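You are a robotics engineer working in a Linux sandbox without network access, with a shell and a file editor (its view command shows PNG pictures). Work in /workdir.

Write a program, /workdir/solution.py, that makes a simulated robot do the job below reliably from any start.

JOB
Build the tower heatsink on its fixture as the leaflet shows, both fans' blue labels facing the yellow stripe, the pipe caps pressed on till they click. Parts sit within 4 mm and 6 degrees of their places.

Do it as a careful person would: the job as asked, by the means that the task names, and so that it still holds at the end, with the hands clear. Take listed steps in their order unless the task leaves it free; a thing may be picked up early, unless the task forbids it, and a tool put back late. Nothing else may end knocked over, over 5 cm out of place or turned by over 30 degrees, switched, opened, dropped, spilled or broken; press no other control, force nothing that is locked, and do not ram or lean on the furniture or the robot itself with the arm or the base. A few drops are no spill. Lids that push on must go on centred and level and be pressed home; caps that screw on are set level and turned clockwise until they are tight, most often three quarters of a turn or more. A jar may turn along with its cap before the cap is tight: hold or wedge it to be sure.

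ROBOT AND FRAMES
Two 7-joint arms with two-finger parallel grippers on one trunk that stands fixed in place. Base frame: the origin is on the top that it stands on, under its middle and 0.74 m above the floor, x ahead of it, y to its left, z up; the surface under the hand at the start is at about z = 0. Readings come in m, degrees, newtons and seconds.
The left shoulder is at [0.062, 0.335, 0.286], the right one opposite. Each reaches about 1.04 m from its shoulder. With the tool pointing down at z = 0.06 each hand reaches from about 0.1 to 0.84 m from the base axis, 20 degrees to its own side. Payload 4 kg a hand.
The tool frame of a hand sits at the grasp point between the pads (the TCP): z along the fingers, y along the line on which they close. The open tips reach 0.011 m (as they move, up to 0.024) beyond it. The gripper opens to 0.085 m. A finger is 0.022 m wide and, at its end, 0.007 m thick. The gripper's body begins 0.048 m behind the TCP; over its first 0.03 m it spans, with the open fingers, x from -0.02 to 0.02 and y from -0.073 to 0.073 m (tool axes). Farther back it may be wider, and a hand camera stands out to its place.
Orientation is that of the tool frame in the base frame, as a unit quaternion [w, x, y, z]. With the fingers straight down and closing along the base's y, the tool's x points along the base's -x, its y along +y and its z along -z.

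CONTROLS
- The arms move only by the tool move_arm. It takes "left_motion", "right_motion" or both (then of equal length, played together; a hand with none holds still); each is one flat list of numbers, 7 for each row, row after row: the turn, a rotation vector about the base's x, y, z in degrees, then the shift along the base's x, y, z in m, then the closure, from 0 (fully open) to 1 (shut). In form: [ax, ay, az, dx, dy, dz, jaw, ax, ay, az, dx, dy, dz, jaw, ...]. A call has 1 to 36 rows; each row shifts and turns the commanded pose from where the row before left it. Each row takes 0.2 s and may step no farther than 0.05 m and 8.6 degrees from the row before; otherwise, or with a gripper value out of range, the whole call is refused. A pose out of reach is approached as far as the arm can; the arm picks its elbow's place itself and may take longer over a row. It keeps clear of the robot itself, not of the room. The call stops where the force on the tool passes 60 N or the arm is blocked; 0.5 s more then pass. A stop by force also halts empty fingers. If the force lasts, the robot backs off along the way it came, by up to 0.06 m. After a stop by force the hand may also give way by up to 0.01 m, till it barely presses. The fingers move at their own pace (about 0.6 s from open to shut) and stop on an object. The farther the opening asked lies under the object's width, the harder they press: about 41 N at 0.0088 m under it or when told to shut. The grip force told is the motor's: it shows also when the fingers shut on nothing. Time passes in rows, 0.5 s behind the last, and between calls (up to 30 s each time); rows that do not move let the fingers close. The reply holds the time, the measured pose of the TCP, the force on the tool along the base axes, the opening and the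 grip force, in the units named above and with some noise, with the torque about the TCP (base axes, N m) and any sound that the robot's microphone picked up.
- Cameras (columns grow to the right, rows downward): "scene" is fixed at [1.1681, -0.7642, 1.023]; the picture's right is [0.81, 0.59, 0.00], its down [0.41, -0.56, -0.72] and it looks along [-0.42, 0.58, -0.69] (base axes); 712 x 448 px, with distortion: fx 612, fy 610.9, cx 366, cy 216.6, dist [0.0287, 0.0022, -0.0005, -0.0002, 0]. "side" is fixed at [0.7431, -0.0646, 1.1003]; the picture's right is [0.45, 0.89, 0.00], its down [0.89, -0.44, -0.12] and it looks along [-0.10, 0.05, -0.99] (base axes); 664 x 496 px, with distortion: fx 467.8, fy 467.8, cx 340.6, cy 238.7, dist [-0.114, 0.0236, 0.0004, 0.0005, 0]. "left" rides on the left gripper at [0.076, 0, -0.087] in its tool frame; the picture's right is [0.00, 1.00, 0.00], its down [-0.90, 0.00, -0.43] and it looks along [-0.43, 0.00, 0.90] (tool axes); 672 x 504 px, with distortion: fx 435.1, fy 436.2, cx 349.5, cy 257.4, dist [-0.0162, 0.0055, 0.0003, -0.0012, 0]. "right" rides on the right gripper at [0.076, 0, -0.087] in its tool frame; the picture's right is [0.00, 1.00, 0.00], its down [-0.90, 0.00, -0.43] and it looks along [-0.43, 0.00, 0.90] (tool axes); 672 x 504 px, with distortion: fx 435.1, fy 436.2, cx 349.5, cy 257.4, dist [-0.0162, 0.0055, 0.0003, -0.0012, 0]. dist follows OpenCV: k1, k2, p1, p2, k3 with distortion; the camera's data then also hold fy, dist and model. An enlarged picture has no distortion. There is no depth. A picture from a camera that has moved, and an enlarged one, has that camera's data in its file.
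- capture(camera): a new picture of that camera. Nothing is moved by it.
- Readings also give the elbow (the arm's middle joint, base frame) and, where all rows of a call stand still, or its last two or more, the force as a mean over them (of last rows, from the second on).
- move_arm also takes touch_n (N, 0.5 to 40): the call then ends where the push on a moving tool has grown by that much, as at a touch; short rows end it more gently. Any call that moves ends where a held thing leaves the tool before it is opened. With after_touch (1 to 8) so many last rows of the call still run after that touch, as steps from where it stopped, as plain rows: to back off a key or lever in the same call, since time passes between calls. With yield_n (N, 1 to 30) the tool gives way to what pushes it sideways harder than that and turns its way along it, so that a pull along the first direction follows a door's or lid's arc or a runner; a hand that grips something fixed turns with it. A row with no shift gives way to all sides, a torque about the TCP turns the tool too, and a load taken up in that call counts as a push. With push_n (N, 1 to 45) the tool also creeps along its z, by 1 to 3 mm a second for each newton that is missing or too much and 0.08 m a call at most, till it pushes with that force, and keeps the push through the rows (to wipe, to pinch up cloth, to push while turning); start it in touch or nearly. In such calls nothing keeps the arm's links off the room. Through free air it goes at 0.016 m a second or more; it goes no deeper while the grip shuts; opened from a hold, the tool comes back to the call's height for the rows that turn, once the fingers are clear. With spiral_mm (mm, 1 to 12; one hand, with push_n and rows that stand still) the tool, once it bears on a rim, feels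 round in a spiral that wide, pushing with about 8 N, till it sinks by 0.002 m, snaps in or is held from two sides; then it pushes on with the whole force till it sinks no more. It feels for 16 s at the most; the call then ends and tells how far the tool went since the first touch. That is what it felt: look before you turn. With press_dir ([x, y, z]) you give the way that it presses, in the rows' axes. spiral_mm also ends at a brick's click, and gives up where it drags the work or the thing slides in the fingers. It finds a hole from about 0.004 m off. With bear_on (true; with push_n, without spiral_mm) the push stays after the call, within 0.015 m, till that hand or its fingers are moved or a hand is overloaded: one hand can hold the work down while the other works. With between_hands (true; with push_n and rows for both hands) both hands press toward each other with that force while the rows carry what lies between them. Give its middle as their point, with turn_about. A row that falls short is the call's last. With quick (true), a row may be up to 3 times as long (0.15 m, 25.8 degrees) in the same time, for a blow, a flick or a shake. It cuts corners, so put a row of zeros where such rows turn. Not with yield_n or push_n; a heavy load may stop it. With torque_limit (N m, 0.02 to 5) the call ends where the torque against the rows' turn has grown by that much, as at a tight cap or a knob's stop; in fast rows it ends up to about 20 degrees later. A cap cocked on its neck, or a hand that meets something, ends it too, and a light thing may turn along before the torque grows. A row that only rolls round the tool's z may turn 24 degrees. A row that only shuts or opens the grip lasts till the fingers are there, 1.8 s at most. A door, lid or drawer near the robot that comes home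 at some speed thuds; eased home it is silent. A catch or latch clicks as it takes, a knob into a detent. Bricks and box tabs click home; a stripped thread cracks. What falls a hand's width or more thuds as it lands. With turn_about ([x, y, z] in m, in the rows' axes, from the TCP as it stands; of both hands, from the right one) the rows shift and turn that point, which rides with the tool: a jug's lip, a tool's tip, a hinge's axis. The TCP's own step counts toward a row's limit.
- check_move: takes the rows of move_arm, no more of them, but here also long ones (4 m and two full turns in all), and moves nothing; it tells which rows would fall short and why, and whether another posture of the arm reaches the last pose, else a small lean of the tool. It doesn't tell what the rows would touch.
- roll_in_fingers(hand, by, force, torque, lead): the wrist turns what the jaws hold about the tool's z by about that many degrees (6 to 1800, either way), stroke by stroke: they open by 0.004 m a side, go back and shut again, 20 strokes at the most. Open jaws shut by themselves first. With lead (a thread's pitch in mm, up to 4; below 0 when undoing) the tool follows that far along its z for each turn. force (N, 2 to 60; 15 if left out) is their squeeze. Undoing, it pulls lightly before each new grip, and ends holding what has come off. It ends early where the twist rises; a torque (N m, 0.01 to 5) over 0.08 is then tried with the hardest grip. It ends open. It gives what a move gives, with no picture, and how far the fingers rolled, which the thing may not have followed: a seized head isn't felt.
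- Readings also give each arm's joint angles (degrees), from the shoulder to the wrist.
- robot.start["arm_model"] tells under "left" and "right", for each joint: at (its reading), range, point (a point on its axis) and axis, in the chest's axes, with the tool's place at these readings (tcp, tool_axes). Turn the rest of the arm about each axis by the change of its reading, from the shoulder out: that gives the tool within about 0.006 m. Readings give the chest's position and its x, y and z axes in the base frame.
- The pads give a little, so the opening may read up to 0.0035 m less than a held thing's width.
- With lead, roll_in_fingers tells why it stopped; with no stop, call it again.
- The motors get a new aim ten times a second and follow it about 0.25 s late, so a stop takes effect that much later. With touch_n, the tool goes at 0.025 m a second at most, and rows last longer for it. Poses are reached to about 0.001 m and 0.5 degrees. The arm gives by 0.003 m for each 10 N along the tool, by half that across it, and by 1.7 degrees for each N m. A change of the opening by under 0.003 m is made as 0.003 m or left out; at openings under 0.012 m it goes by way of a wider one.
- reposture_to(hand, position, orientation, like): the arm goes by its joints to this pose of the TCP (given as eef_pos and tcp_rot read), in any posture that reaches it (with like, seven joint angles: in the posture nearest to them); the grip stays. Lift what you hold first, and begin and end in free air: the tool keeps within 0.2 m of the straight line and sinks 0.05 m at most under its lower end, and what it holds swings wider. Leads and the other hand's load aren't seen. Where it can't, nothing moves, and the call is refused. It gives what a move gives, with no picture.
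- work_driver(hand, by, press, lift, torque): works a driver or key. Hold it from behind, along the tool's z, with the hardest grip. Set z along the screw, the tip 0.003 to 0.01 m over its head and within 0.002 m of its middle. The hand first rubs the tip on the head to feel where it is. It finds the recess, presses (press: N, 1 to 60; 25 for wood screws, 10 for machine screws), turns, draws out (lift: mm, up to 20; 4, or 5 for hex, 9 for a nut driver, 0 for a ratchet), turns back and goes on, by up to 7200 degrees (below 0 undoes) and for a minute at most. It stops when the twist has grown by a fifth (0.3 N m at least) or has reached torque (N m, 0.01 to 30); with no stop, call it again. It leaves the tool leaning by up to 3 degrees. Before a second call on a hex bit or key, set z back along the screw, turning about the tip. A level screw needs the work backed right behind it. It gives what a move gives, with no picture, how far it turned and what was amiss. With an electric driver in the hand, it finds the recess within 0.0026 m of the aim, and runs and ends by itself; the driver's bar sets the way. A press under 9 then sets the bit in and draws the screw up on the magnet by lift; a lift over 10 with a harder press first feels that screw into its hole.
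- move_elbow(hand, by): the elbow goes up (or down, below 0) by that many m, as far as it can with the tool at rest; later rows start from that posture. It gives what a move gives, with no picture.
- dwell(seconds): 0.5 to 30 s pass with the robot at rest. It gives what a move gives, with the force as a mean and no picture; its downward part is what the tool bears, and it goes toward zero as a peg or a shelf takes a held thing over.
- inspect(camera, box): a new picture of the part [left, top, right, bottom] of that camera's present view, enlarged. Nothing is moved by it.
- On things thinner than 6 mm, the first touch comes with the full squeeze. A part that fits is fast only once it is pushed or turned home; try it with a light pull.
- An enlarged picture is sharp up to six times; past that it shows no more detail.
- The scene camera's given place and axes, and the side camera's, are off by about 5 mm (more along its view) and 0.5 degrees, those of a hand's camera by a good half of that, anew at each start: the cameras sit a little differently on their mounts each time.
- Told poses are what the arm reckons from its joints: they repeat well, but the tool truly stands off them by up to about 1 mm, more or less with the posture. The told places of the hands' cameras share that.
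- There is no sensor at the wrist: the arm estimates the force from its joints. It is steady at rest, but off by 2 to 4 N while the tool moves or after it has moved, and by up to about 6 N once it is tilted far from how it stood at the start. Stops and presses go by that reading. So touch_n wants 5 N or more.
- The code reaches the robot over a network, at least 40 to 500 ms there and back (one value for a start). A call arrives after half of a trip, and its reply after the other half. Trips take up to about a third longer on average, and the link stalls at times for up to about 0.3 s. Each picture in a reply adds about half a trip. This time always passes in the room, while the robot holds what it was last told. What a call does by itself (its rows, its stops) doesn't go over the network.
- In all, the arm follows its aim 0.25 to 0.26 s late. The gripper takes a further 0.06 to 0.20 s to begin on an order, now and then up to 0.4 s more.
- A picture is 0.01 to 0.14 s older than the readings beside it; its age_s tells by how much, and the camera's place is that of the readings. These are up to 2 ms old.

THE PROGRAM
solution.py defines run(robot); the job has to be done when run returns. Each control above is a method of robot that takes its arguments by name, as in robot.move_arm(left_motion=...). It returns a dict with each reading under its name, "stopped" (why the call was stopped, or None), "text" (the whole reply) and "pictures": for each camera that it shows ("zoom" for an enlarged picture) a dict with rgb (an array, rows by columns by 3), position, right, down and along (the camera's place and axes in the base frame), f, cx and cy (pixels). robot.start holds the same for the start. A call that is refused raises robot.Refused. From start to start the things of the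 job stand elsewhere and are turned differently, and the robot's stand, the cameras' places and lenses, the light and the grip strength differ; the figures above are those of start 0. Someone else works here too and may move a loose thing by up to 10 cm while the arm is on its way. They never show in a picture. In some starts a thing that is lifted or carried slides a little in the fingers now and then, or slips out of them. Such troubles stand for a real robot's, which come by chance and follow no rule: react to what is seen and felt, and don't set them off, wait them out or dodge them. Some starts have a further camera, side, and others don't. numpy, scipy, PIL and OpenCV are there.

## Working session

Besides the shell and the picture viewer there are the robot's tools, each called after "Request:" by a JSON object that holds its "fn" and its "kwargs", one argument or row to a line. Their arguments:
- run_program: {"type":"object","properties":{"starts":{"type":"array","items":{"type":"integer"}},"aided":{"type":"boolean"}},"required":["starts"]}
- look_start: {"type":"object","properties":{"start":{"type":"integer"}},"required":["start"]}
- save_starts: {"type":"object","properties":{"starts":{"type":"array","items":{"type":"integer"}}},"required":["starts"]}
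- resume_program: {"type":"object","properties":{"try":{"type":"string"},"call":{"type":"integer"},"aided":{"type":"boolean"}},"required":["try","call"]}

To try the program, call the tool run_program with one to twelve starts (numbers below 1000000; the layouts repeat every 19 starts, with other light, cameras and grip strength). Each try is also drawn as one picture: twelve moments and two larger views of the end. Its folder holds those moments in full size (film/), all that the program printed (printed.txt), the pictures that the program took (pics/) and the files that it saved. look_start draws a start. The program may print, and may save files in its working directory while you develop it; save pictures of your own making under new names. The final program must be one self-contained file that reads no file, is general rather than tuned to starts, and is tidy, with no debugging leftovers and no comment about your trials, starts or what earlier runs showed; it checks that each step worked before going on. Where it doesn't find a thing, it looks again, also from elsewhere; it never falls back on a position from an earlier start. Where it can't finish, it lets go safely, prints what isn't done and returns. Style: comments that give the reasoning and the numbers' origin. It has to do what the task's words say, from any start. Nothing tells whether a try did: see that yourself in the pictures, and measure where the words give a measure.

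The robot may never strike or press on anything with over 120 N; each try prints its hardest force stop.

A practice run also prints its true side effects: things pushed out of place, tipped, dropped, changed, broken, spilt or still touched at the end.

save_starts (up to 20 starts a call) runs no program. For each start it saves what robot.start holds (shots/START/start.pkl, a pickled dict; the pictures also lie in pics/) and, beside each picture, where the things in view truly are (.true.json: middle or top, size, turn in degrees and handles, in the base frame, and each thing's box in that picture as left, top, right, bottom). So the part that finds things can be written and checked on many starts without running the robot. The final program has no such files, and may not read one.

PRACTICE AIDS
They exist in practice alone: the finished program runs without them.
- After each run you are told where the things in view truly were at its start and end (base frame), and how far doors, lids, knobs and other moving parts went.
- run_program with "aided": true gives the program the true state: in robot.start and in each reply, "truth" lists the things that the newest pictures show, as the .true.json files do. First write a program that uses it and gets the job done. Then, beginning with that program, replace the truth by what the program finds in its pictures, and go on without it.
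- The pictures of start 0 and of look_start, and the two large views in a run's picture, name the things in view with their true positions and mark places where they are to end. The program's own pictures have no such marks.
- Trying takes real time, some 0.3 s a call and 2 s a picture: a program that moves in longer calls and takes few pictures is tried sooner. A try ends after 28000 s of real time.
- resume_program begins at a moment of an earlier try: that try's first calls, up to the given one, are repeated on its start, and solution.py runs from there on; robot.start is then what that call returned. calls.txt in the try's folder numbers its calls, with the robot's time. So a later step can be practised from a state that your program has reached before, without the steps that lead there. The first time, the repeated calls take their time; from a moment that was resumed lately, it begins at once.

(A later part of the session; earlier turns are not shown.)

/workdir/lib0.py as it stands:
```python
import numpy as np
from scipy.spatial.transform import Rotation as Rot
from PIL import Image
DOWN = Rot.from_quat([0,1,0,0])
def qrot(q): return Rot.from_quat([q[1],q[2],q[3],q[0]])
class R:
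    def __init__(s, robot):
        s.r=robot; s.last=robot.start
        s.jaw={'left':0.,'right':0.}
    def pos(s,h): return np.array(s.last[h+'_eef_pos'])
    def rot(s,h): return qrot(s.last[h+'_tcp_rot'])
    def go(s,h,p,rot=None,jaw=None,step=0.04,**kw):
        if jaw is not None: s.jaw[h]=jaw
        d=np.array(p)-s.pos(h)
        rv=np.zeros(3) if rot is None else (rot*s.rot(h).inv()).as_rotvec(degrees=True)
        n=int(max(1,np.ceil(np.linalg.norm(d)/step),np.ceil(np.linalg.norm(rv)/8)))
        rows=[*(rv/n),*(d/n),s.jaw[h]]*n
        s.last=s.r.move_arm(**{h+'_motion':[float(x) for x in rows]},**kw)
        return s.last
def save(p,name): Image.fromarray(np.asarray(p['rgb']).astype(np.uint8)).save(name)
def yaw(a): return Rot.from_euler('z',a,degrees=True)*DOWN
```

View /workdir/runs/002_start16/z0.png

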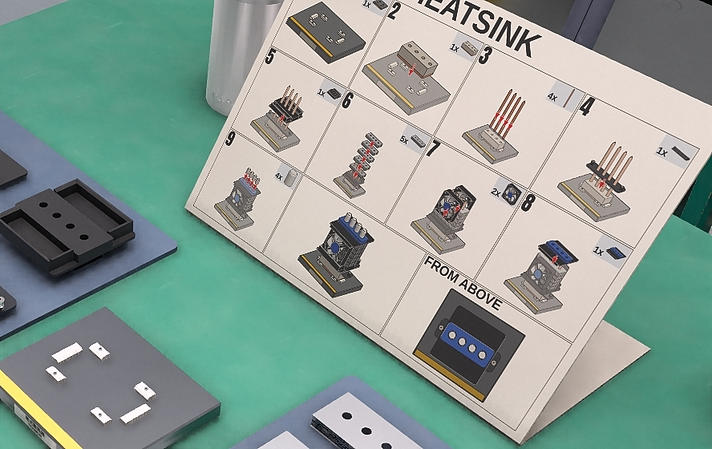

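View /tmp/m.png

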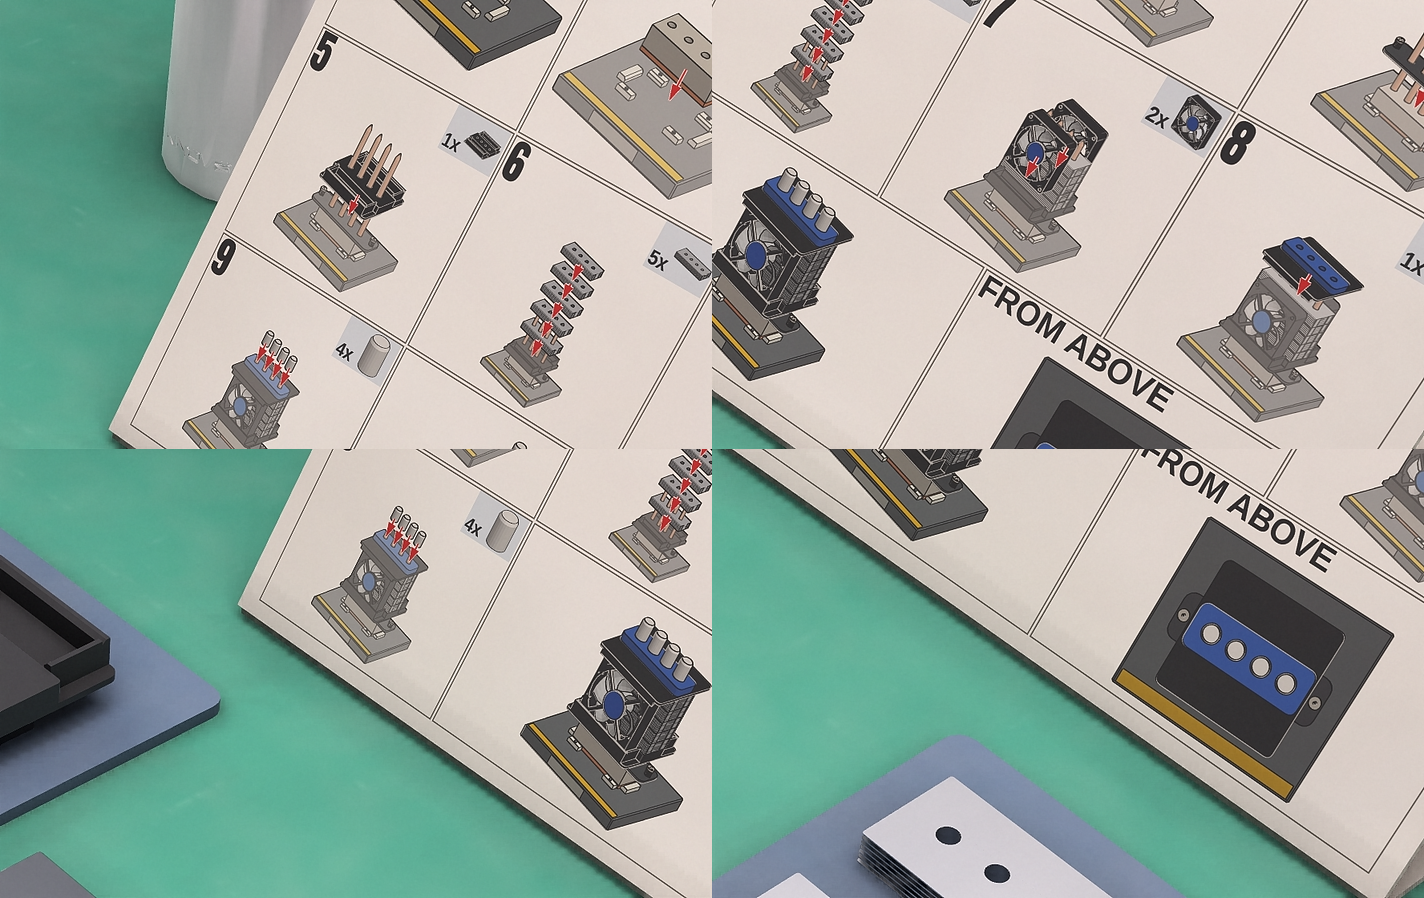

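```bash
cd /workdir; cp lib0.py solution.py; cat >> solution.py <<'EOF'
import pickle
def proj(p,X):
    d=np.array(X)-p['position']; z=d@p['along']
    return np.array([p['cx']+p['f']*(d@p['right'])/z,p['cy']+p['f']*(d@p['down'])/z]),z
def run(robot):
    r=R(robot)
    r.go('left',[0.45,0.35,0.3]); r.go('right',[0.45,-0.35,0.3])
    def zoom(cam,X,w,name,p):
        c,z=proj(p,X); w=w*p['f']/z; H,W=p['rgb'].shape[:2]
        box=[int(max(0,c[0]-w)),int(max(0,c[1]-w*H/W)),int(min(W,c[0]+w)),int(min(H,c[1]+w*H/W))]
        o=robot.inspect(camera=cam,box=box); z=o['pictures']['zoom']; save(z,name+'.png'); pickle.dump(z,open(name+'.pkl','wb'))
    def look(h,p,rot,name):
        r.go(h,p,rot); p=robot.capture(camera=h)['pictures'][h]; save(p,name+'.png'); pickle.dump(p,open(name+'.pkl','wb')); return p
    p=robot.start['pictures']['scene']
    for n,X,w in [('fix',[0.52,-0.05,0.01],0.11),('fan',[0.53,0.3,0.04],0.1),('fin',[0.581,0.14,0.01],0.08),('brk',[0.55,-0.245,0.02],0.1),('crad',[0.395,-0.24,0.02],0.1),('cov',[0.41,-0.4,0.02],0.1),('pipe',[0.55,-0.4,0.08],0.16)]:
        zoom('scene',X,w,'s_'+n,p)
    p=look('right',[0.44,-0.4,0.22],DOWN,'r0')
    zoom('right',[0.52,-0.4,0.15],0.08,'r_piptop',p)
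    zoom('right',[0.52,-0.4,0.03],0.1,'r_rack',p)
    zoom('right',[0.585,-0.4,0.02],0.09,'r_caps',p)
    zoom('right',[0.41,-0.4,0.02],0.09,'r_cov',p)
    p=look('right',[0.44,-0.245,0.22],DOWN,'r1')
    p=look('right',[0.38,-0.245,0.13],DOWN,'r2')
    zoom('right',[0.395,-0.24,0.02],0.085,'r_crad',p)
    zoom('right',[0.51,-0.245,0.02],0.075,'r_brk',p)
    zoom('right',[0.585,-0.245,0.02],0.06,'r_base',p)
    p=look('right',[0.48,-0.05,0.13],DOWN,'r3')
    zoom('right',[0.52,-0.05,0.01],0.11,'r_fix',p)
    p=look('left',[0.42,0.3,0.16],DOWN,'l0')
    zoom('left',[0.485,0.3,0.05],0.07,'l_fan',p)
    zoom('left',[0.385,0.3,0.01],0.07,'l_fin',p)
    r.go('right',[0.48,-0.05,0.3])
    r.go('right',[0.55,-0.05,0.3],yaw(90)); 
    o=r.go('right',[0.55,-0.05,0.3],yaw(179)); print(o['text'])
    p=look('right',[0.55,-0.05,0.25],Rot.from_euler('y',20,degrees=True)*yaw(179),'r4')
    print(r.last['text'])
    H,W=p['rgb'].shape[:2]
    for i,(x,y) in enumerate([(0.3,0.3),(0.7,0.3),(0.3,0.6),(0.7,0.6)]):
        o=robot.inspect(camera='right',box=[int(W*(x-.2)),int(H*(y-.2)),int(W*(x+.2)),int(H*(y+.2))]); save(o['pictures']['zoom'],f'leaf{i}.png')
EOF
cat > mont.py <<'EOF'
import sys
from PIL import Image, ImageDraw
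def mont(files,cols=2,out='/tmp/m.png',scale=1.0):
    ims=[Image.open(f).convert('RGB') for f in files]
    ims=[im.resize((int(im.width*scale),int(im.height*scale)),Image.LANCZOS) for im in ims]
    w=max(i.width for i in ims);h=max(i.height for i in ims)
    M=Image.new('RGB',(w*cols,h*((len(ims)+cols-1)//cols)))
    for k,im in enumerate(ims):
        ImageDraw.Draw(im).text((3,3),files[k].split('/')[-1],fill=(255,0,0))
        M.paste(im,(w*(k%cols),h*(k//cols)))
    M.save(out)
if __name__=='__main__':
    mont(sys.argv[4:],int(sys.argv[2]),sys.argv[1],float(sys.argv[3]))
EOF
```

```text
(no output)
```

Request:
{"fn": "run_program", "kwargs": {
  "starts": [16]
}}

```text
start 16: the program ran to its end; ended at 49 s after 38 calls; force stops 0; side effects: none; picture: runs/003_start16/film.png
truly, at the start (base frame, m): base block middle [0.585, -0.245, 0.018], turned 90.0 degrees; spring bracket middle [0.51, -0.245, 0.021], turned 90.0 degrees; fan cradle middle [0.395, -0.24, 0.021], turned 90.0 degrees; tower fan middle [0.57, 0.3, 0.046], turned 90.0 degrees; tower fan middle [0.485, 0.3, 0.046], turned 90.0 degrees; fin pack middle [0.581, 0.14, 0.013], turned 90.0 degrees; fin pack middle [0.507, 0.14, 0.013], turned 90.0 degrees; fin pack middle [0.433, 0.14, 0.013], turned 90.0 degrees; fin pack middle [0.359, 0.14, 0.013], turned 90.0 degrees; fin pack middle [0.385, 0.3, 0.013], turned 90.0 degrees; top cover middle [0.41, -0.4, 0.015], turned 90.0 degrees; short heat pipe middle [0.52, -0.46, 0.082], turned 90.0 degrees; short heat pipe middle [0.52, -0.42, 0.082], turned 90.0 degrees; short heat pipe middle [0.52, -0.38, 0.082], turned 90.0 degrees; short heat pipe middle [0.52, -0.34, 0.082], turned 90.0 degrees; pipe cap middle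 [0.585, -0.46, 0.017], turned 90.0 degrees
truly, at the end (base frame, m): base block middle [0.585, -0.245, 0.018], turned 90.0 degrees; spring bracket middle [0.51, -0.245, 0.021], turned 90.0 degrees; fan cradle middle [0.395, -0.24, 0.021], turned 90.0 degrees; tower fan middle [0.57, 0.3, 0.046], turned 90.0 degrees; tower fan middle [0.485, 0.3, 0.046], turned 90.0 degrees; fin pack middle [0.581, 0.14, 0.013], turned 90.0 degrees; fin pack middle [0.507, 0.14, 0.013], turned 90.0 degrees; fin pack middle [0.433, 0.14, 0.013], turned 90.0 degrees; fin pack middle [0.359, 0.14, 0.013], turned 90.0 degrees; fin pack middle [0.385, 0.3, 0.013], turned 90.0 degrees; top cover middle [0.41, -0.4, 0.015], turned 90.0 degrees; short heat pipe middle [0.52, -0.46, 0.082], turned 90.0 degrees; short heat pipe middle [0.52, -0.42, 0.082], turned 90.0 degrees; short heat pipe middle [0.52, -0.38, 0.082], turned 90.0 degrees; short heat pipe middle [0.52, -0.34, 0.082], turned 90.0 degrees; pipe cap middle [0.585, -0.46, 0.017], turned 90.0 degrees
time: 42.4
left_eef_pos: [0.42, 0.3001, 0.1601]
left_tcp_rot: [0.0, -0.001, 1.0, 0.0]
left_force: [1.2, 1.7, 1.0]
left_moment: [-0.39, 0.2, -0.12]
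left_gripper_width: 0.0851
left_finger_force: 0.1
left_joint angles: [-17.9, 21.2, -29.1, 114.2, 13.7, 47.9, 161.1]
left_elbow: [0.2, 0.3821, 0.679]
right_eef_pos: [0.5501, -0.0506, 0.3003]
right_tcp_rot: [0.002, 1.0, -0.008, 0.0]
right_force: [1.0, 1.4, 2.2]
right_moment: [-0.27, 0.36, 0.15]
right_gripper_width: 0.0851
right_finger_force: 0.1
right_joint angles: [50.6, 41.0, 48.4, 57.3, -29.2, 92.4, -12.5]
right_elbow: [0.2431, -0.1181, 0.5999]
right joints allow a turn about the tool's z of: [180.0, -210.0]
chest position: [0.0001, -0.0, 0.2859]
chest axes: [[1.0, 0.0, 0.0], [0.0, 1.0, 0.0], [0.0, 0.0, 1.0]]
time: 44.2
left_eef_pos: [0.4201, 0.3001, 0.1601]
left_tcp_rot: [0.0, -0.001, 1.0, 0.0]
left_force: [1.2, 1.7, 0.9]
left_moment: [-0.39, 0.2, -0.12]
left_gripper_width: 0.0851
left_finger_force: 0.0
left_joint angles: [-17.9, 21.2, -29.1, 114.2, 13.7, 47.9, 161.1]
left_elbow: [0.2, 0.3821, 0.679]
right_eef_pos: [0.5502, -0.0497, 0.25]
right_tcp_rot: [0.001, 0.985, -0.011, -0.172]
right_force: [0.3, -1.8, 0.5]
right_moment: [0.02, 0.11, 0.01]
right_gripper_width: 0.0851
right_finger_force: 0.2
right_joint angles: [35.3, 56.5, 39.9, 34.3, -37.9, 114.6, -16.6]
right_elbow: [0.352, -0.132, 0.515]
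right joints allow a turn about the tool's z of: [160.0, -200.0]
chest position: [0.0001, -0.0, 0.2859]
chest axes: [[1.0, 0.0, 0.0], [0.0, 1.0, 0.0], [0.0, 0.0, 1.0]]
```

```bash
cd /workdir/runs/003_start16; python3 ../../mont.py /tmp/m0.png 2 1 s_fix.png s_fan.png s_brk.png s_crad.png s_cov.png s_pipe.png;  python3 ../../mont.py /tmp/m1.png 2 1 r_piptop.png r_caps.png r_crad.png r_brk.png r_base.png r_fix.png; python3 ../../mont.py /tmp/m2.png 2 1 leaf?.png l_fan.png l_fin.png
```

```text
(no output)
```

View /tmp/m0.png

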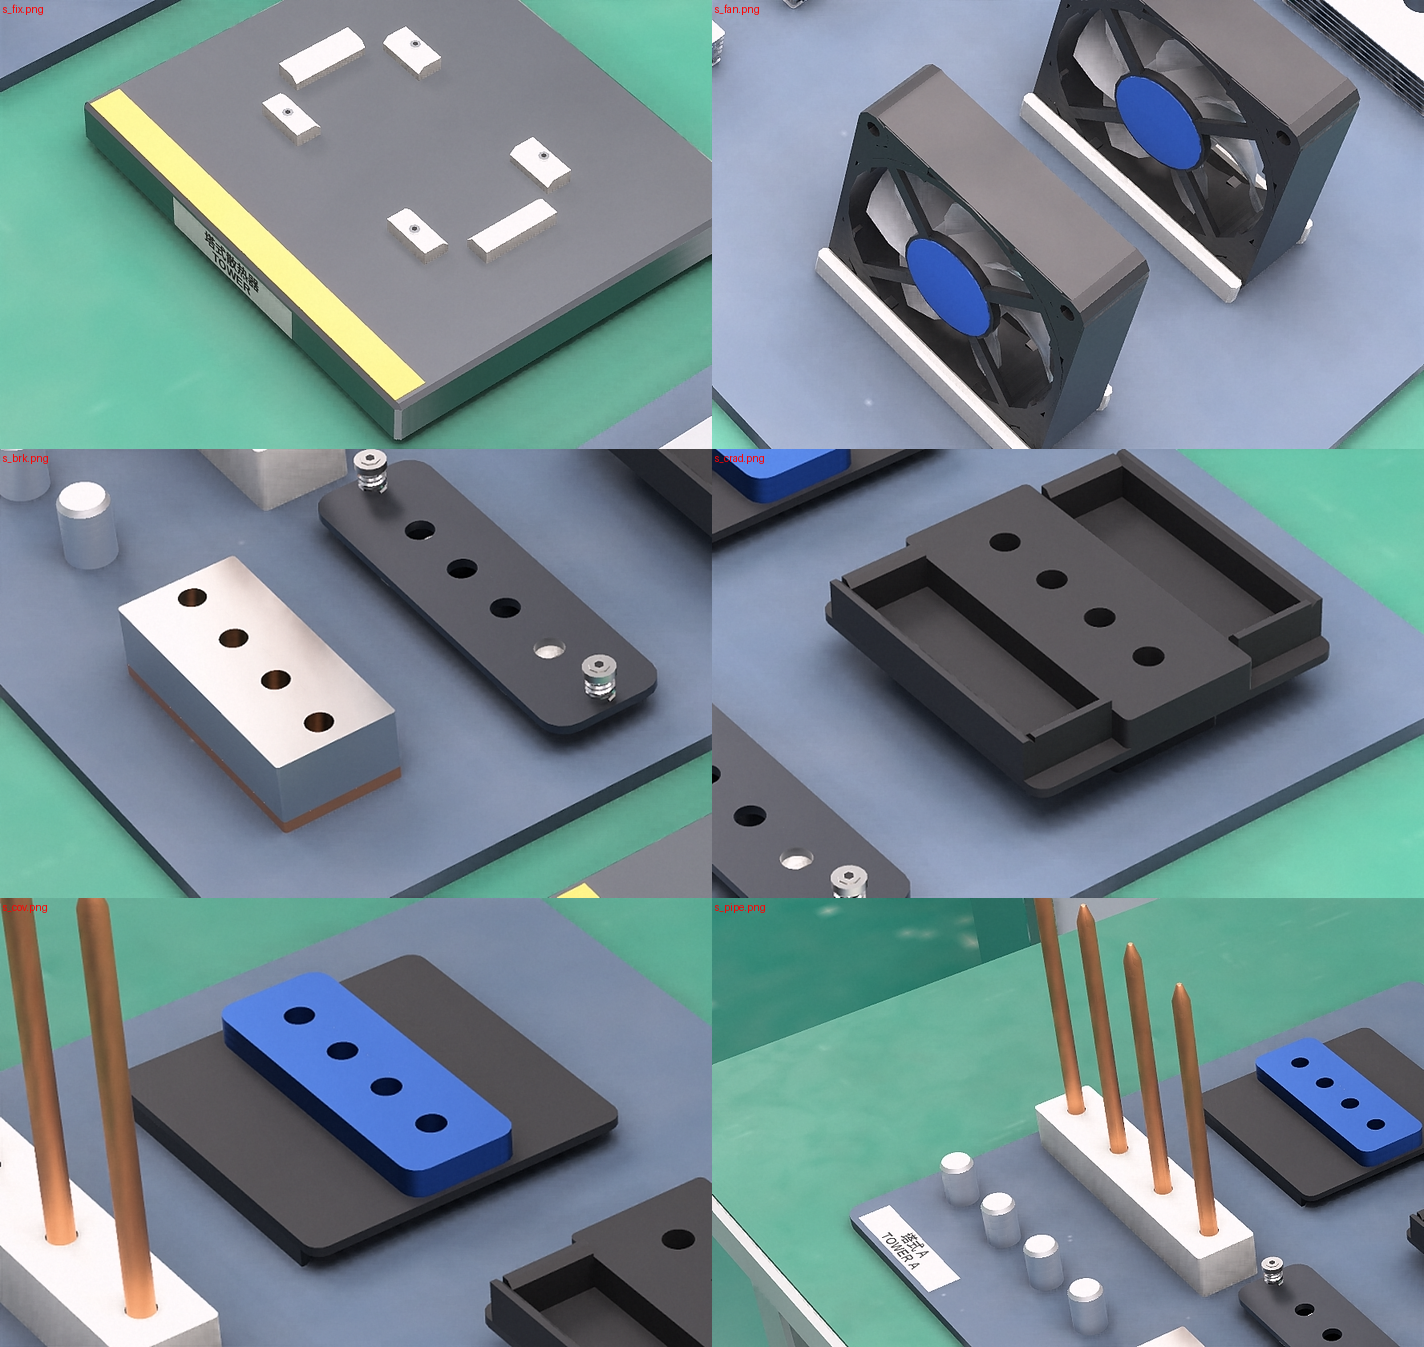

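View /tmp/m1.png

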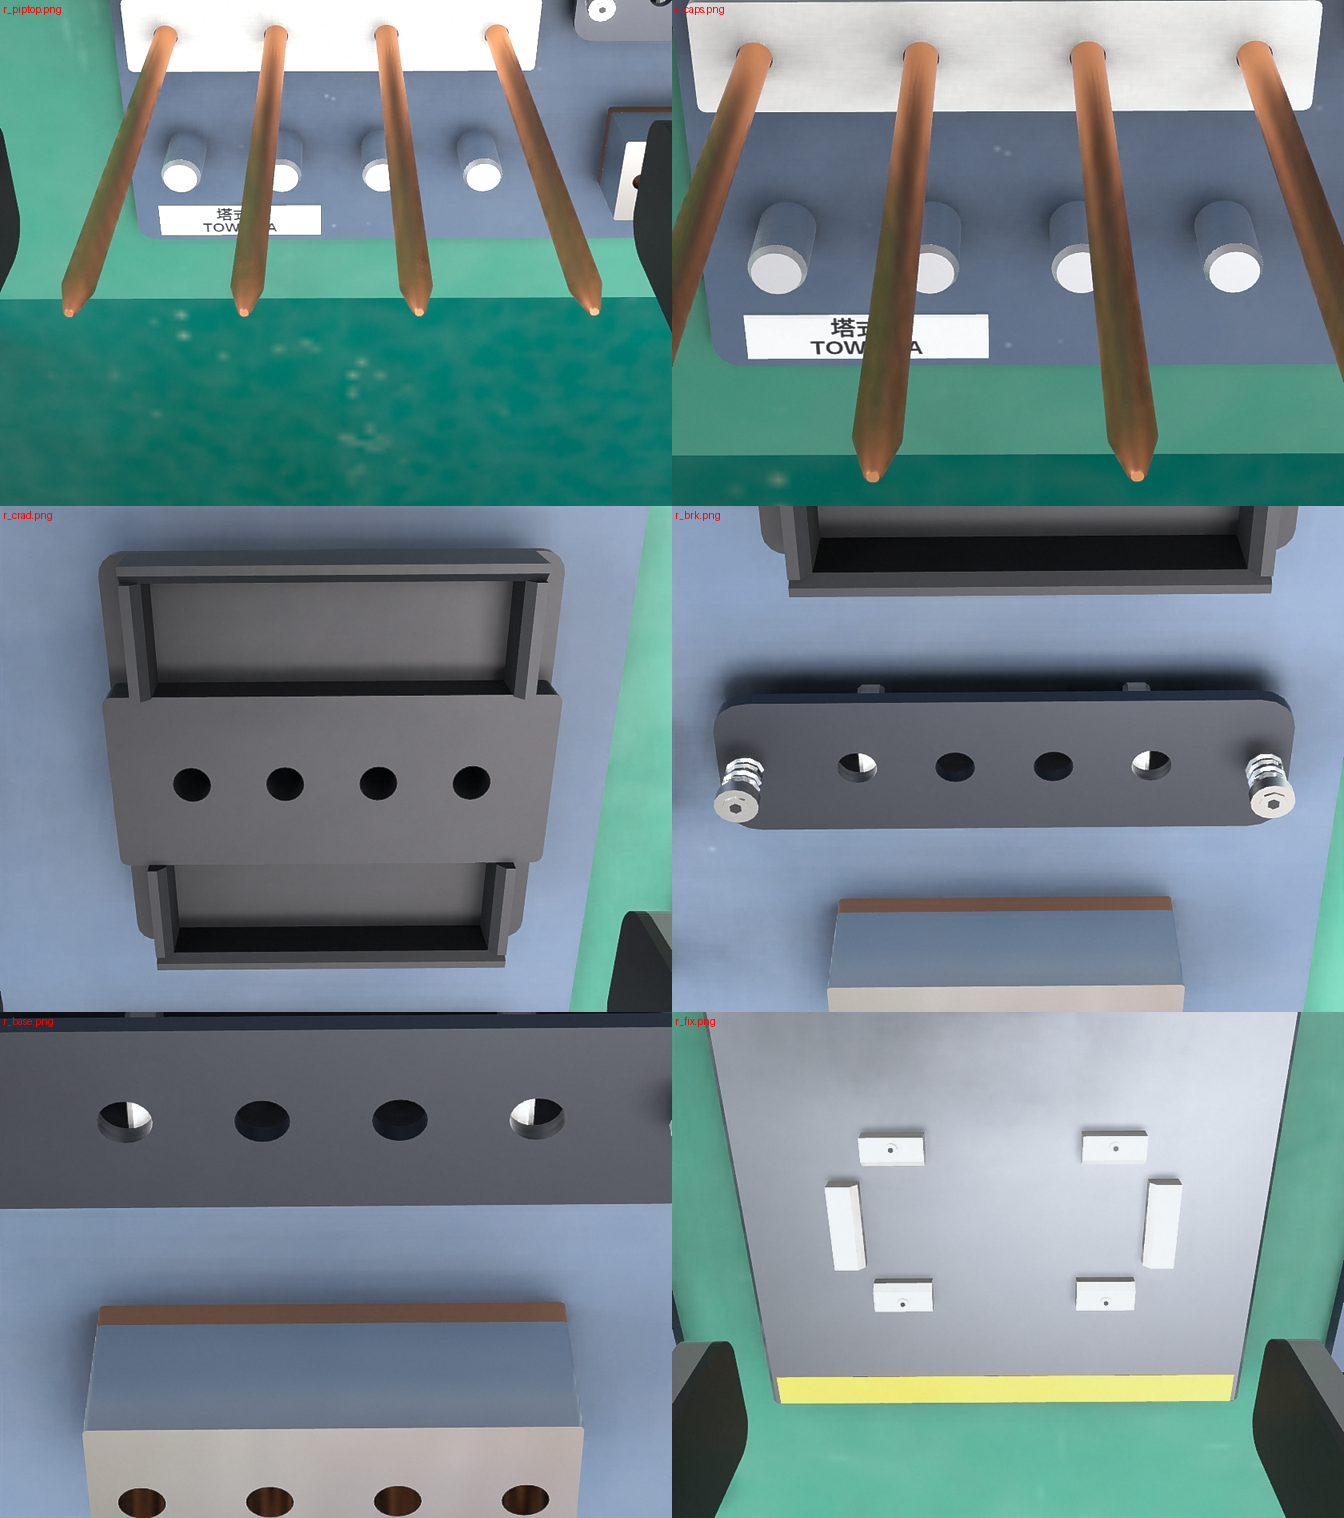

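View /tmp/m2.png

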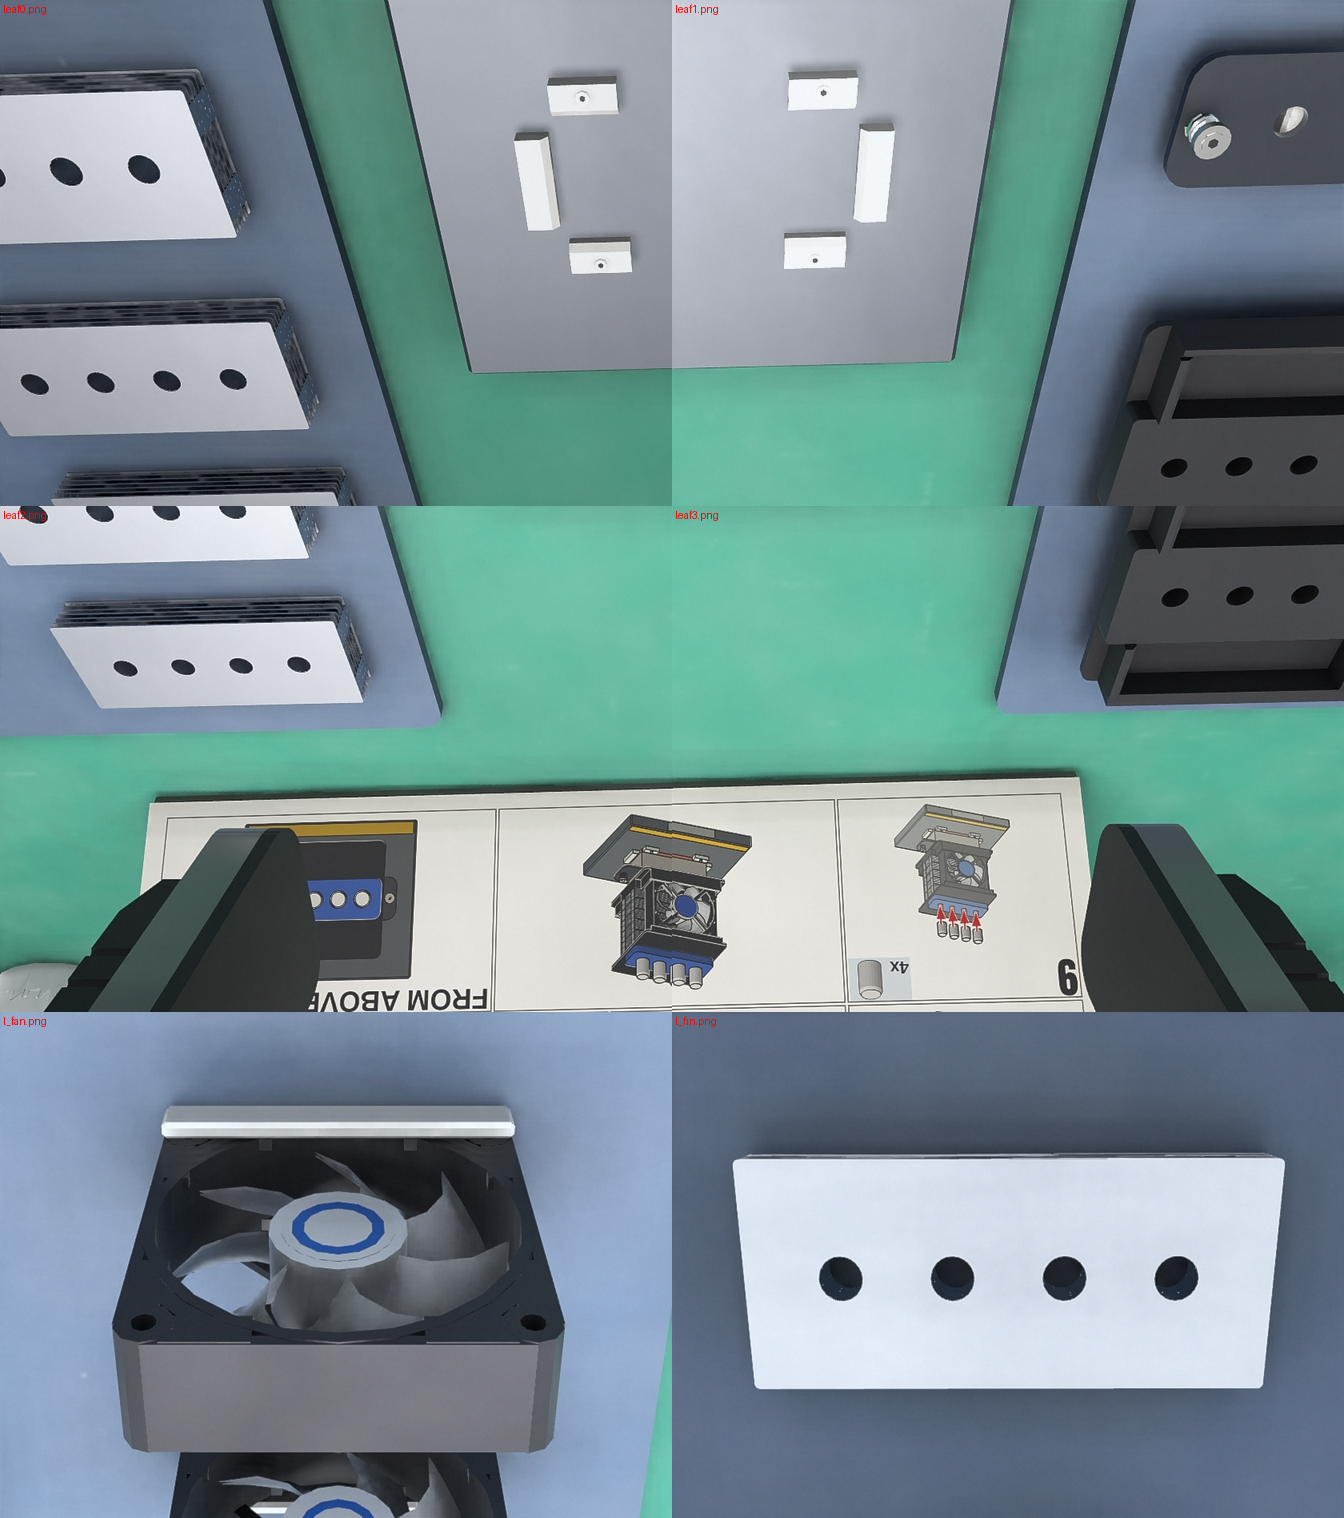

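```bash
cd /workdir; cat > geo.py <<'EOF'
import numpy as np, cv2, pickle, json
from PIL import Image
def load(f):
    if f.endswith('.pkl'): return pickle.load(open(f,'rb'))
    p=json.load(open(f[:-4]+'.json')); 
    p={k:(np.array(v) if isinstance(v,list) else v) for k,v in p.items()}
    p['rgb']=np.array(Image.open(f).convert('RGB')); return p
def proj(p,X):
    d=np.asarray(X,float)-p['position']; z=d@p['along']; x=d@p['right']/z; y=d@p['down']/z
    if p.get('dist') is not None:
        k1,k2,p1,p2,k3=p['dist']; r2=x*x+y*y; g=1+k1*r2+k2*r2*r2+k3*r2**3
        x,y=x*g+2*p1*x*y+p2*(r2+2*x*x), y*g+p1*(r2+2*y*y)+2*p2*x*y
    return np.stack([p['cx']+p['f']*x,p['cy']+p.get('fy',p['f'])*y],-1)
def ray(p,uv):
    uv=np.asarray(uv,float); x=(uv[...,0]-p['cx'])/p['f']; y=(uv[...,1]-p['cy'])/p.get('fy',p['f'])
    if p.get('dist') is not None:
        k1,k2,p1,p2,k3=p['dist']; x0,y0=x,y
        for _ in range(8):
            r2=x*x+y*y; g=1+k1*r2+k2*r2*r2+k3*r2**3
            x,y=(x0-2*p1*x*y-p2*(r2+2*x*x))/g,(y0-p1*(r2+2*y*y)-2*p2*x*y)/g
    return x[...,None]*p['right']+y[...,None]*p['down']+p['along']
def onz(p,uv,z):
    d=ray(p,uv); return p['position']+d*((z-p['position'][2])/d[...,2])[...,None]
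def ortho(p,c,z,hx,hy,res=0.0002,grid=0.01,gamma=1):
    xs=np.arange(-hx,hx,res); ys=np.arange(-hy,hy,res)
    X,Y=np.meshgrid(xs+c[0],ys+c[1],indexing='ij')
    uv=proj(p,np.stack([X,Y,np.full_like(X,z)],-1)).astype(np.float32)
    im=cv2.remap(p['rgb'],uv[...,0],uv[...,1],cv2.INTER_CUBIC)
    im=(255*(im/255.)**gamma).astype(np.uint8)
    if grid:
        for k in range(-20,21):
            i=int(round((k*grid+hx)/res)); j=int(round((k*grid+hy)/res))
            if 0<=i<im.shape[0]: im[i,::4]=(255,0,0); cv2.putText(im,str(int(round(k*grid*1000))),(0,i),0,0.35,(255,255,0))
            if 0<=j<im.shape[1]: im[::4,j]=(255,0,0); cv2.putText(im,str(int(round(k*grid*1000))),(j,10),0,0.35,(255,255,0))
    return im
EOF
cd runs/003_start16; PYTHONPATH=../.. python3 -c "
from geo import *
for n,c,z,g in [('r_crad',(0.395,-0.24),0.036,.6),('r_brk',(0.51,-0.245),0.018,.7),('l_fin',(0.385,0.3),0.02,1),('r_cov',(0.41,-0.4),0.024,.7),('r_fix',(0.52,-0.05),0.021,1.5),('r2',(0.585,-0.245),0.03,1)]:
    Image.fromarray(ortho(load(n+'.pkl'),c,z,0.06 if n in('r_crad','r_cov','r_fix') else 0.035,0.075,gamma=g)).save('/tmp/o_'+n+'.png')
"; python3 ../../mont.py /tmp/m0.png 2 1 /tmp/o_r_crad.png /tmp/o_r_cov.png /tmp/o_r_fix.png /tmp/o_r_brk.png; python3 ../../mont.py /tmp/m1.png 2 1 /tmp/o_l_fin.png /tmp/o_r2.png
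```

```text
Traceback (most recent call last):
  File "<string>", line 2, in <module>
    from geo import *
  File "/workdir/geo.py", line 1, in <module>
    import numpy as np, cv2, pickle, json
ModuleNotFoundError: No module named 'cv2'
Traceback (most recent call last):
  File "/workdir/runs/003_start16/../../mont.py", line 13, in <module>
    mont(sys.argv[4:],int(sys.argv[2]),sys.argv[1],float(sys.argv[3]))
    ~~~~^^^^^^^^^^^^^^^^^^^^^^^^^^^^^^^^^^^^^^^^^^^^^^^^^^^^^^^^^^^^^^
  File "/workdir/runs/003_start16/../../mont.py", line 4, in mont
    ims=[Image.open(f).convert('RGB') for f in files]
         ~~~~~~~~~~^^^
FileNotFoundError: [Errno 2] No such file or directory: '/tmp/o_r_crad.png'
Traceback (most recent call last):
  File "/workdir/runs/003_start16/../../mont.py", line 13, in <module>
    mont(sys.argv[4:],int(sys.argv[2]),sys.argv[1],float(sys.argv[3]))
    ~~~~^^^^^^^^^^^^^^^^^^^^^^^^^^^^^^^^^^^^^^^^^^^^^^^^^^^^^^^^^^^^^^
  File "/workdir/runs/003_start16/../../mont.py", line 4, in mont
    ims=[Image.open(f).convert('RGB') for f in files]
         ~~~~~~~~~~^^^
FileNotFoundError: [Errno 2] No such file or directory: '/tmp/o_l_fin.png'
```

View /tmp/m0.png

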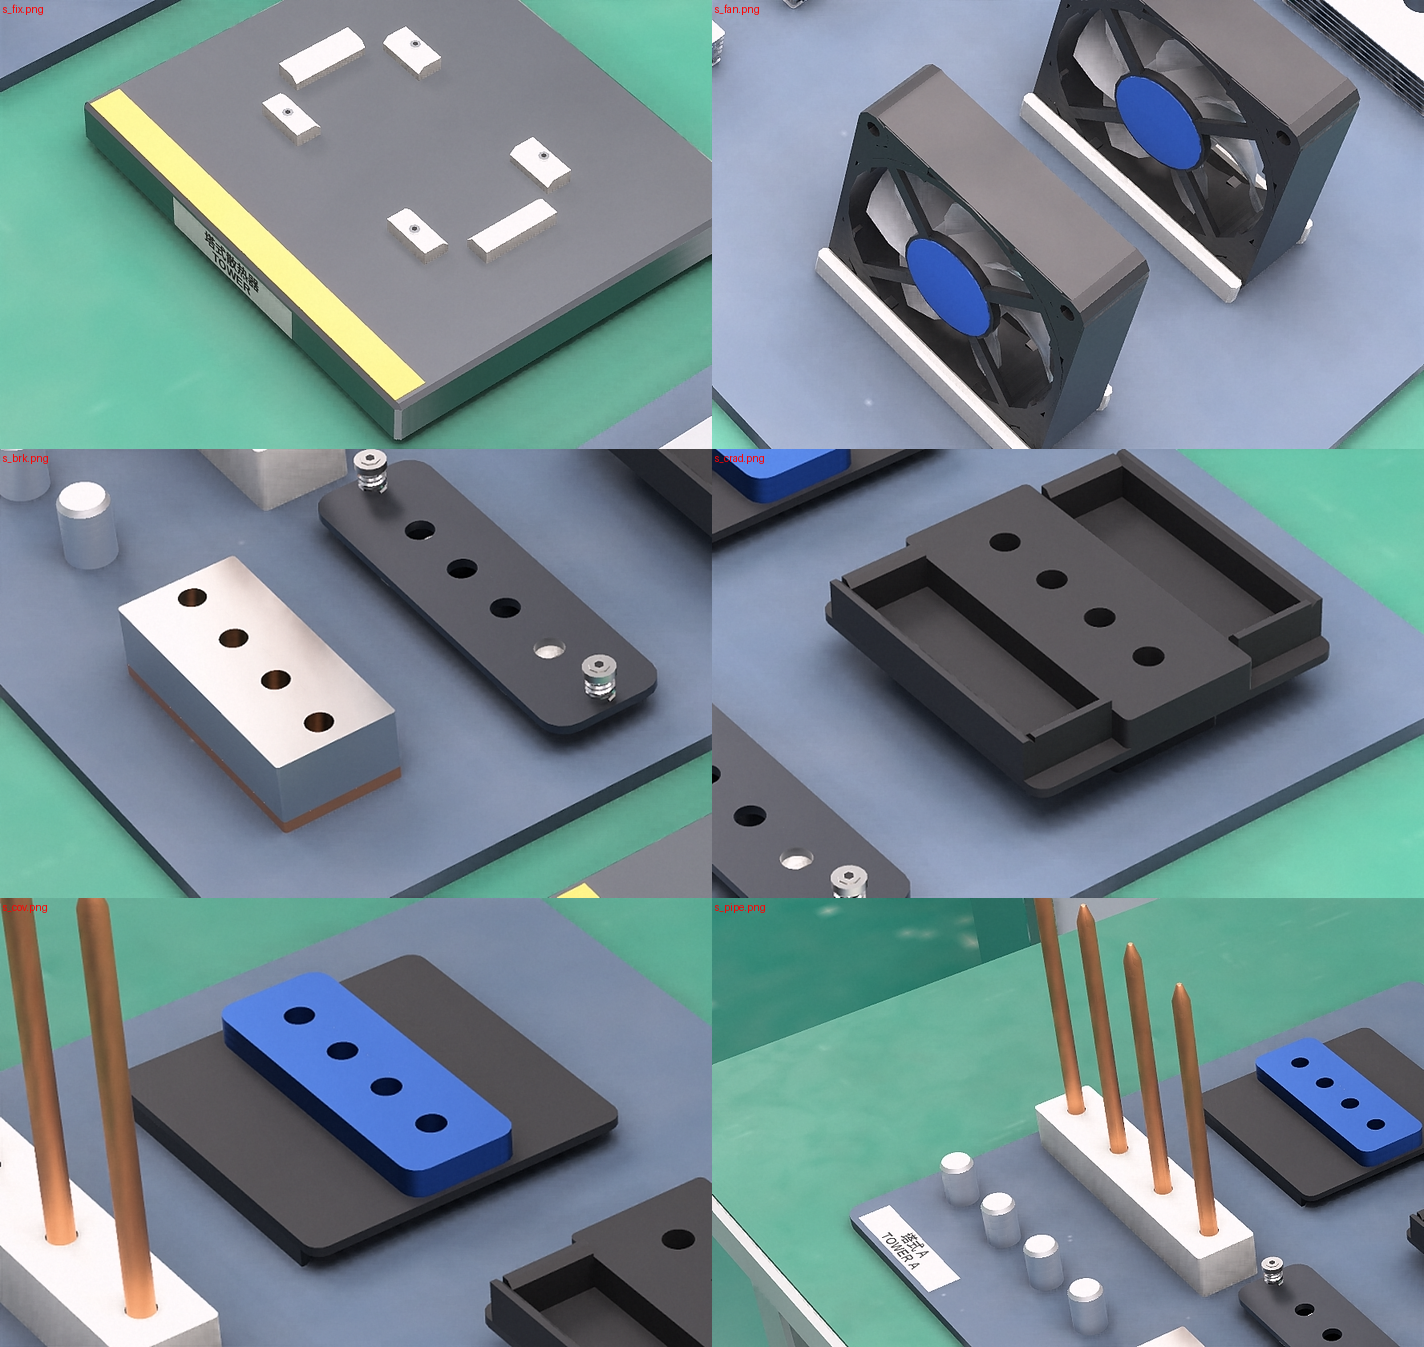

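View /tmp/m1.png

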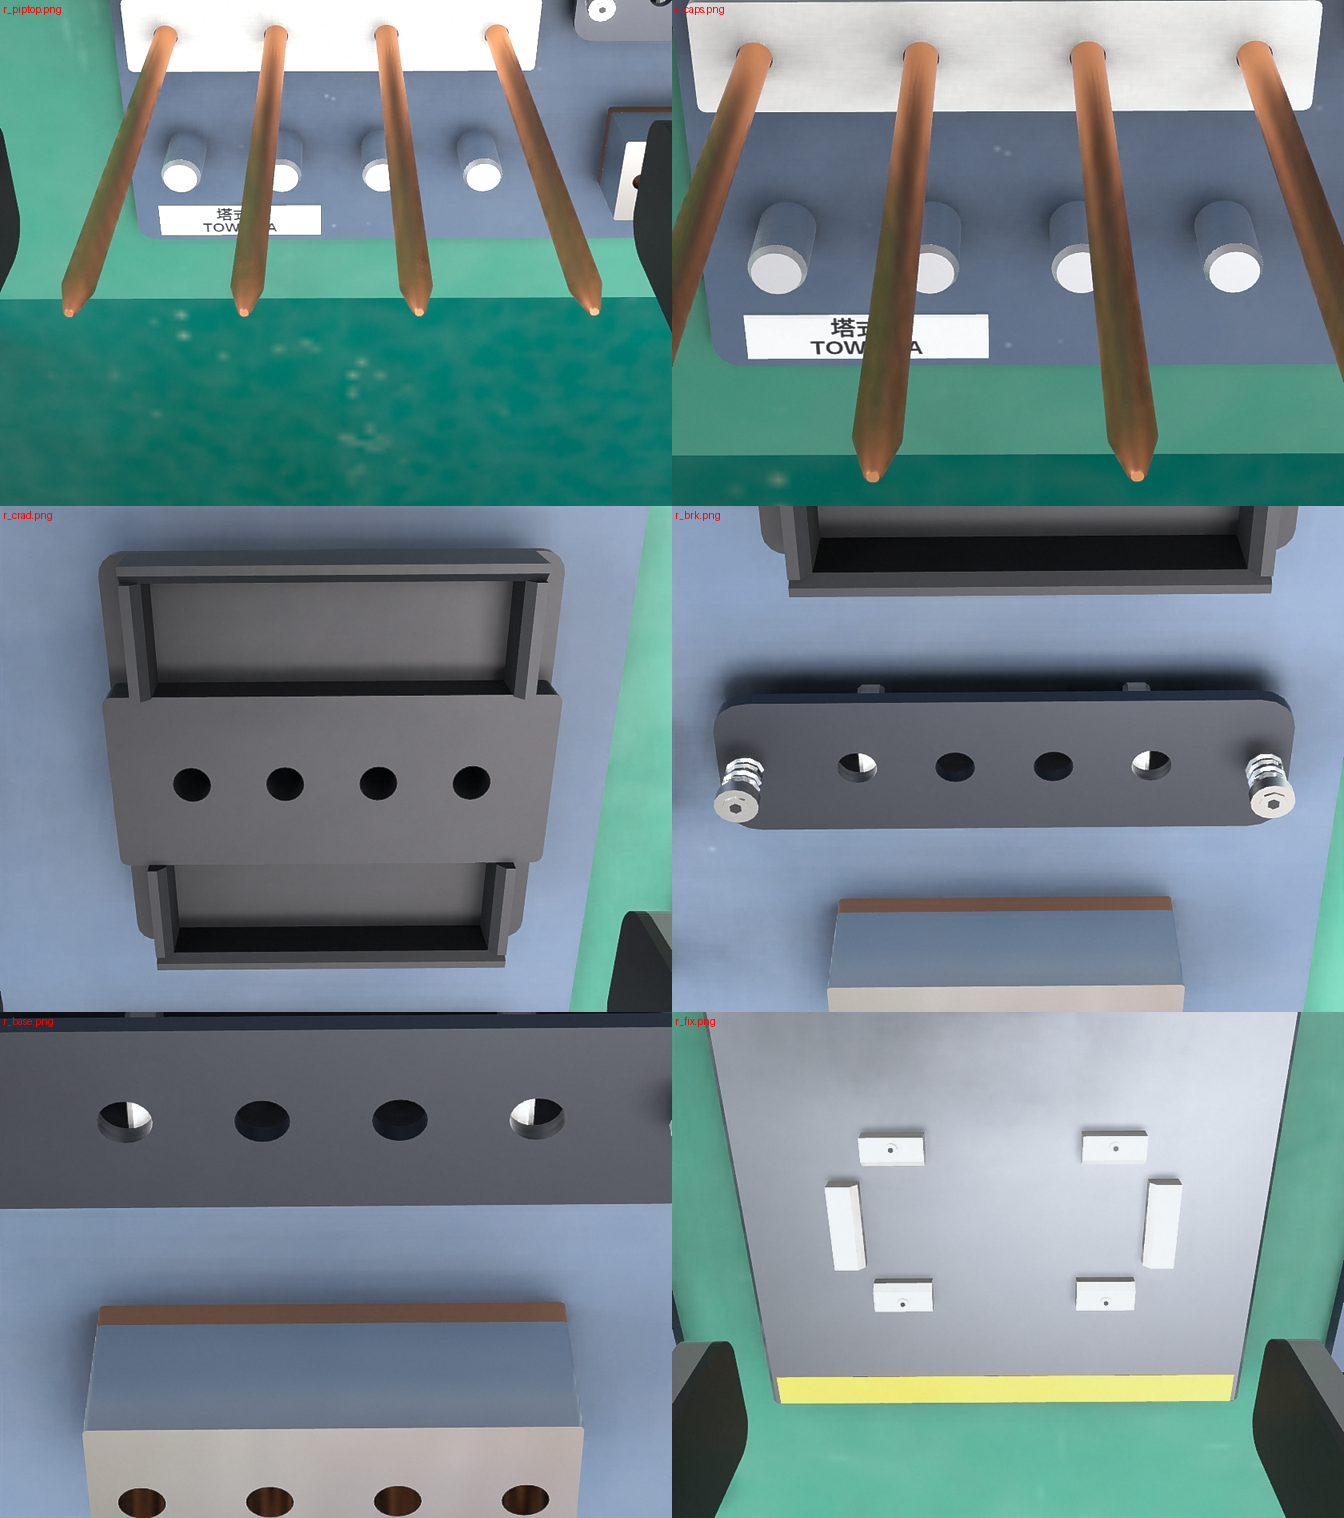

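```bash
cd /workdir; which -a python3 python; python3 -c "
import pkgutil; print(sorted(m.name for m in pkgutil.iter_modules() if 'site-packages' in str(m.module_finder)))
import numpy, scipy, PIL; print(numpy.__version__, scipy.__version__, PIL.__version__)"; which gcc g++ cc
```

```text
/bin/python3
/bin/python
['OpenGL', 'PIL', 'absl', 'etils', 'fsspec', 'glfw', 'importlib_resources', 'mujoco', 'numpy', 'scipy', 'typing_extensions', 'zipp']
2.3.5 1.16.1 12.3.0which: no gcc in (/usr/local/sbin:/usr/local/bin:/usr/sbin:/usr/bin:/sbin:/bin)
which: no g++ in (/usr/local/sbin:/usr/local/bin:/usr/sbin:/usr/bin:/sbin:/bin)
which: no cc in (/usr/local/sbin:/usr/local/bin:/usr/sbin:/usr/bin:/sbin:/bin)
```

```bash
cd /workdir; python3 - <<'EOF'
s=open('geo.py').read()
s=s.replace("import numpy as np, cv2, pickle, json\nfrom PIL import Image","import numpy as np, pickle, json\nfrom PIL import Image, ImageDraw\nfrom scipy import ndimage as ndi")
s=s[:s.index("    im=cv2.remap")]+'''    im=np.stack([ndi.map_coordinates(p['rgb'][...,k].astype(float),[uv[...,1],uv[...,0]],order=1) for k in range(3)],-1)
    im=(255*(im/255.)**gamma).astype(np.uint8)
    if grid:
        T=[]
        for k in range(-20,21):
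            i=int(round((k*grid+hx)/res)); j=int(round((k*grid+hy)/res))
            if 0<=i<im.shape[0]: im[i,::4]=(255,0,0); T.append(((0,i-10),k))
            if 0<=j<im.shape[1]: im[::4,j]=(255,0,0); T.append(((j,10),k))
        I=Image.fromarray(im); D=ImageDraw.Draw(I)
        for q,k in T: D.text(q,str(int(round(k*grid*1000))),fill=(255,255,0))
        im=np.array(I)
    return im
'''
open('geo.py','w').write(s)
EOF
cd runs/003_start16; PYTHONPATH=../.. python3 -c "
from geo import *
for n,c,z,g in [('r_crad',(0.395,-0.24),0.036,.6),('r_brk',(0.51,-0.245),0.018,.7),('l_fin',(0.385,0.3),0.02,1),('r_cov',(0.41,-0.4),0.024,.7),('r_fix',(0.52,-0.05),0.021,1.5),('r2',(0.585,-0.245),0.03,1)]:
    Image.fromarray(ortho(load(n+'.pkl'),c,z,0.06 if n in('r_crad','r_cov','r_fix') else 0.035,0.075,gamma=g)).save('/tmp/o_'+n+'.png')
" && python3 ../../mont.py /tmp/m0.png 2 1 /tmp/o_r_crad.png /tmp/o_r_cov.png /tmp/o_r_fix.png /tmp/o_r_brk.png /tmp/o_l_fin.png /tmp/o_r2.png
```

```text
(no output)
```

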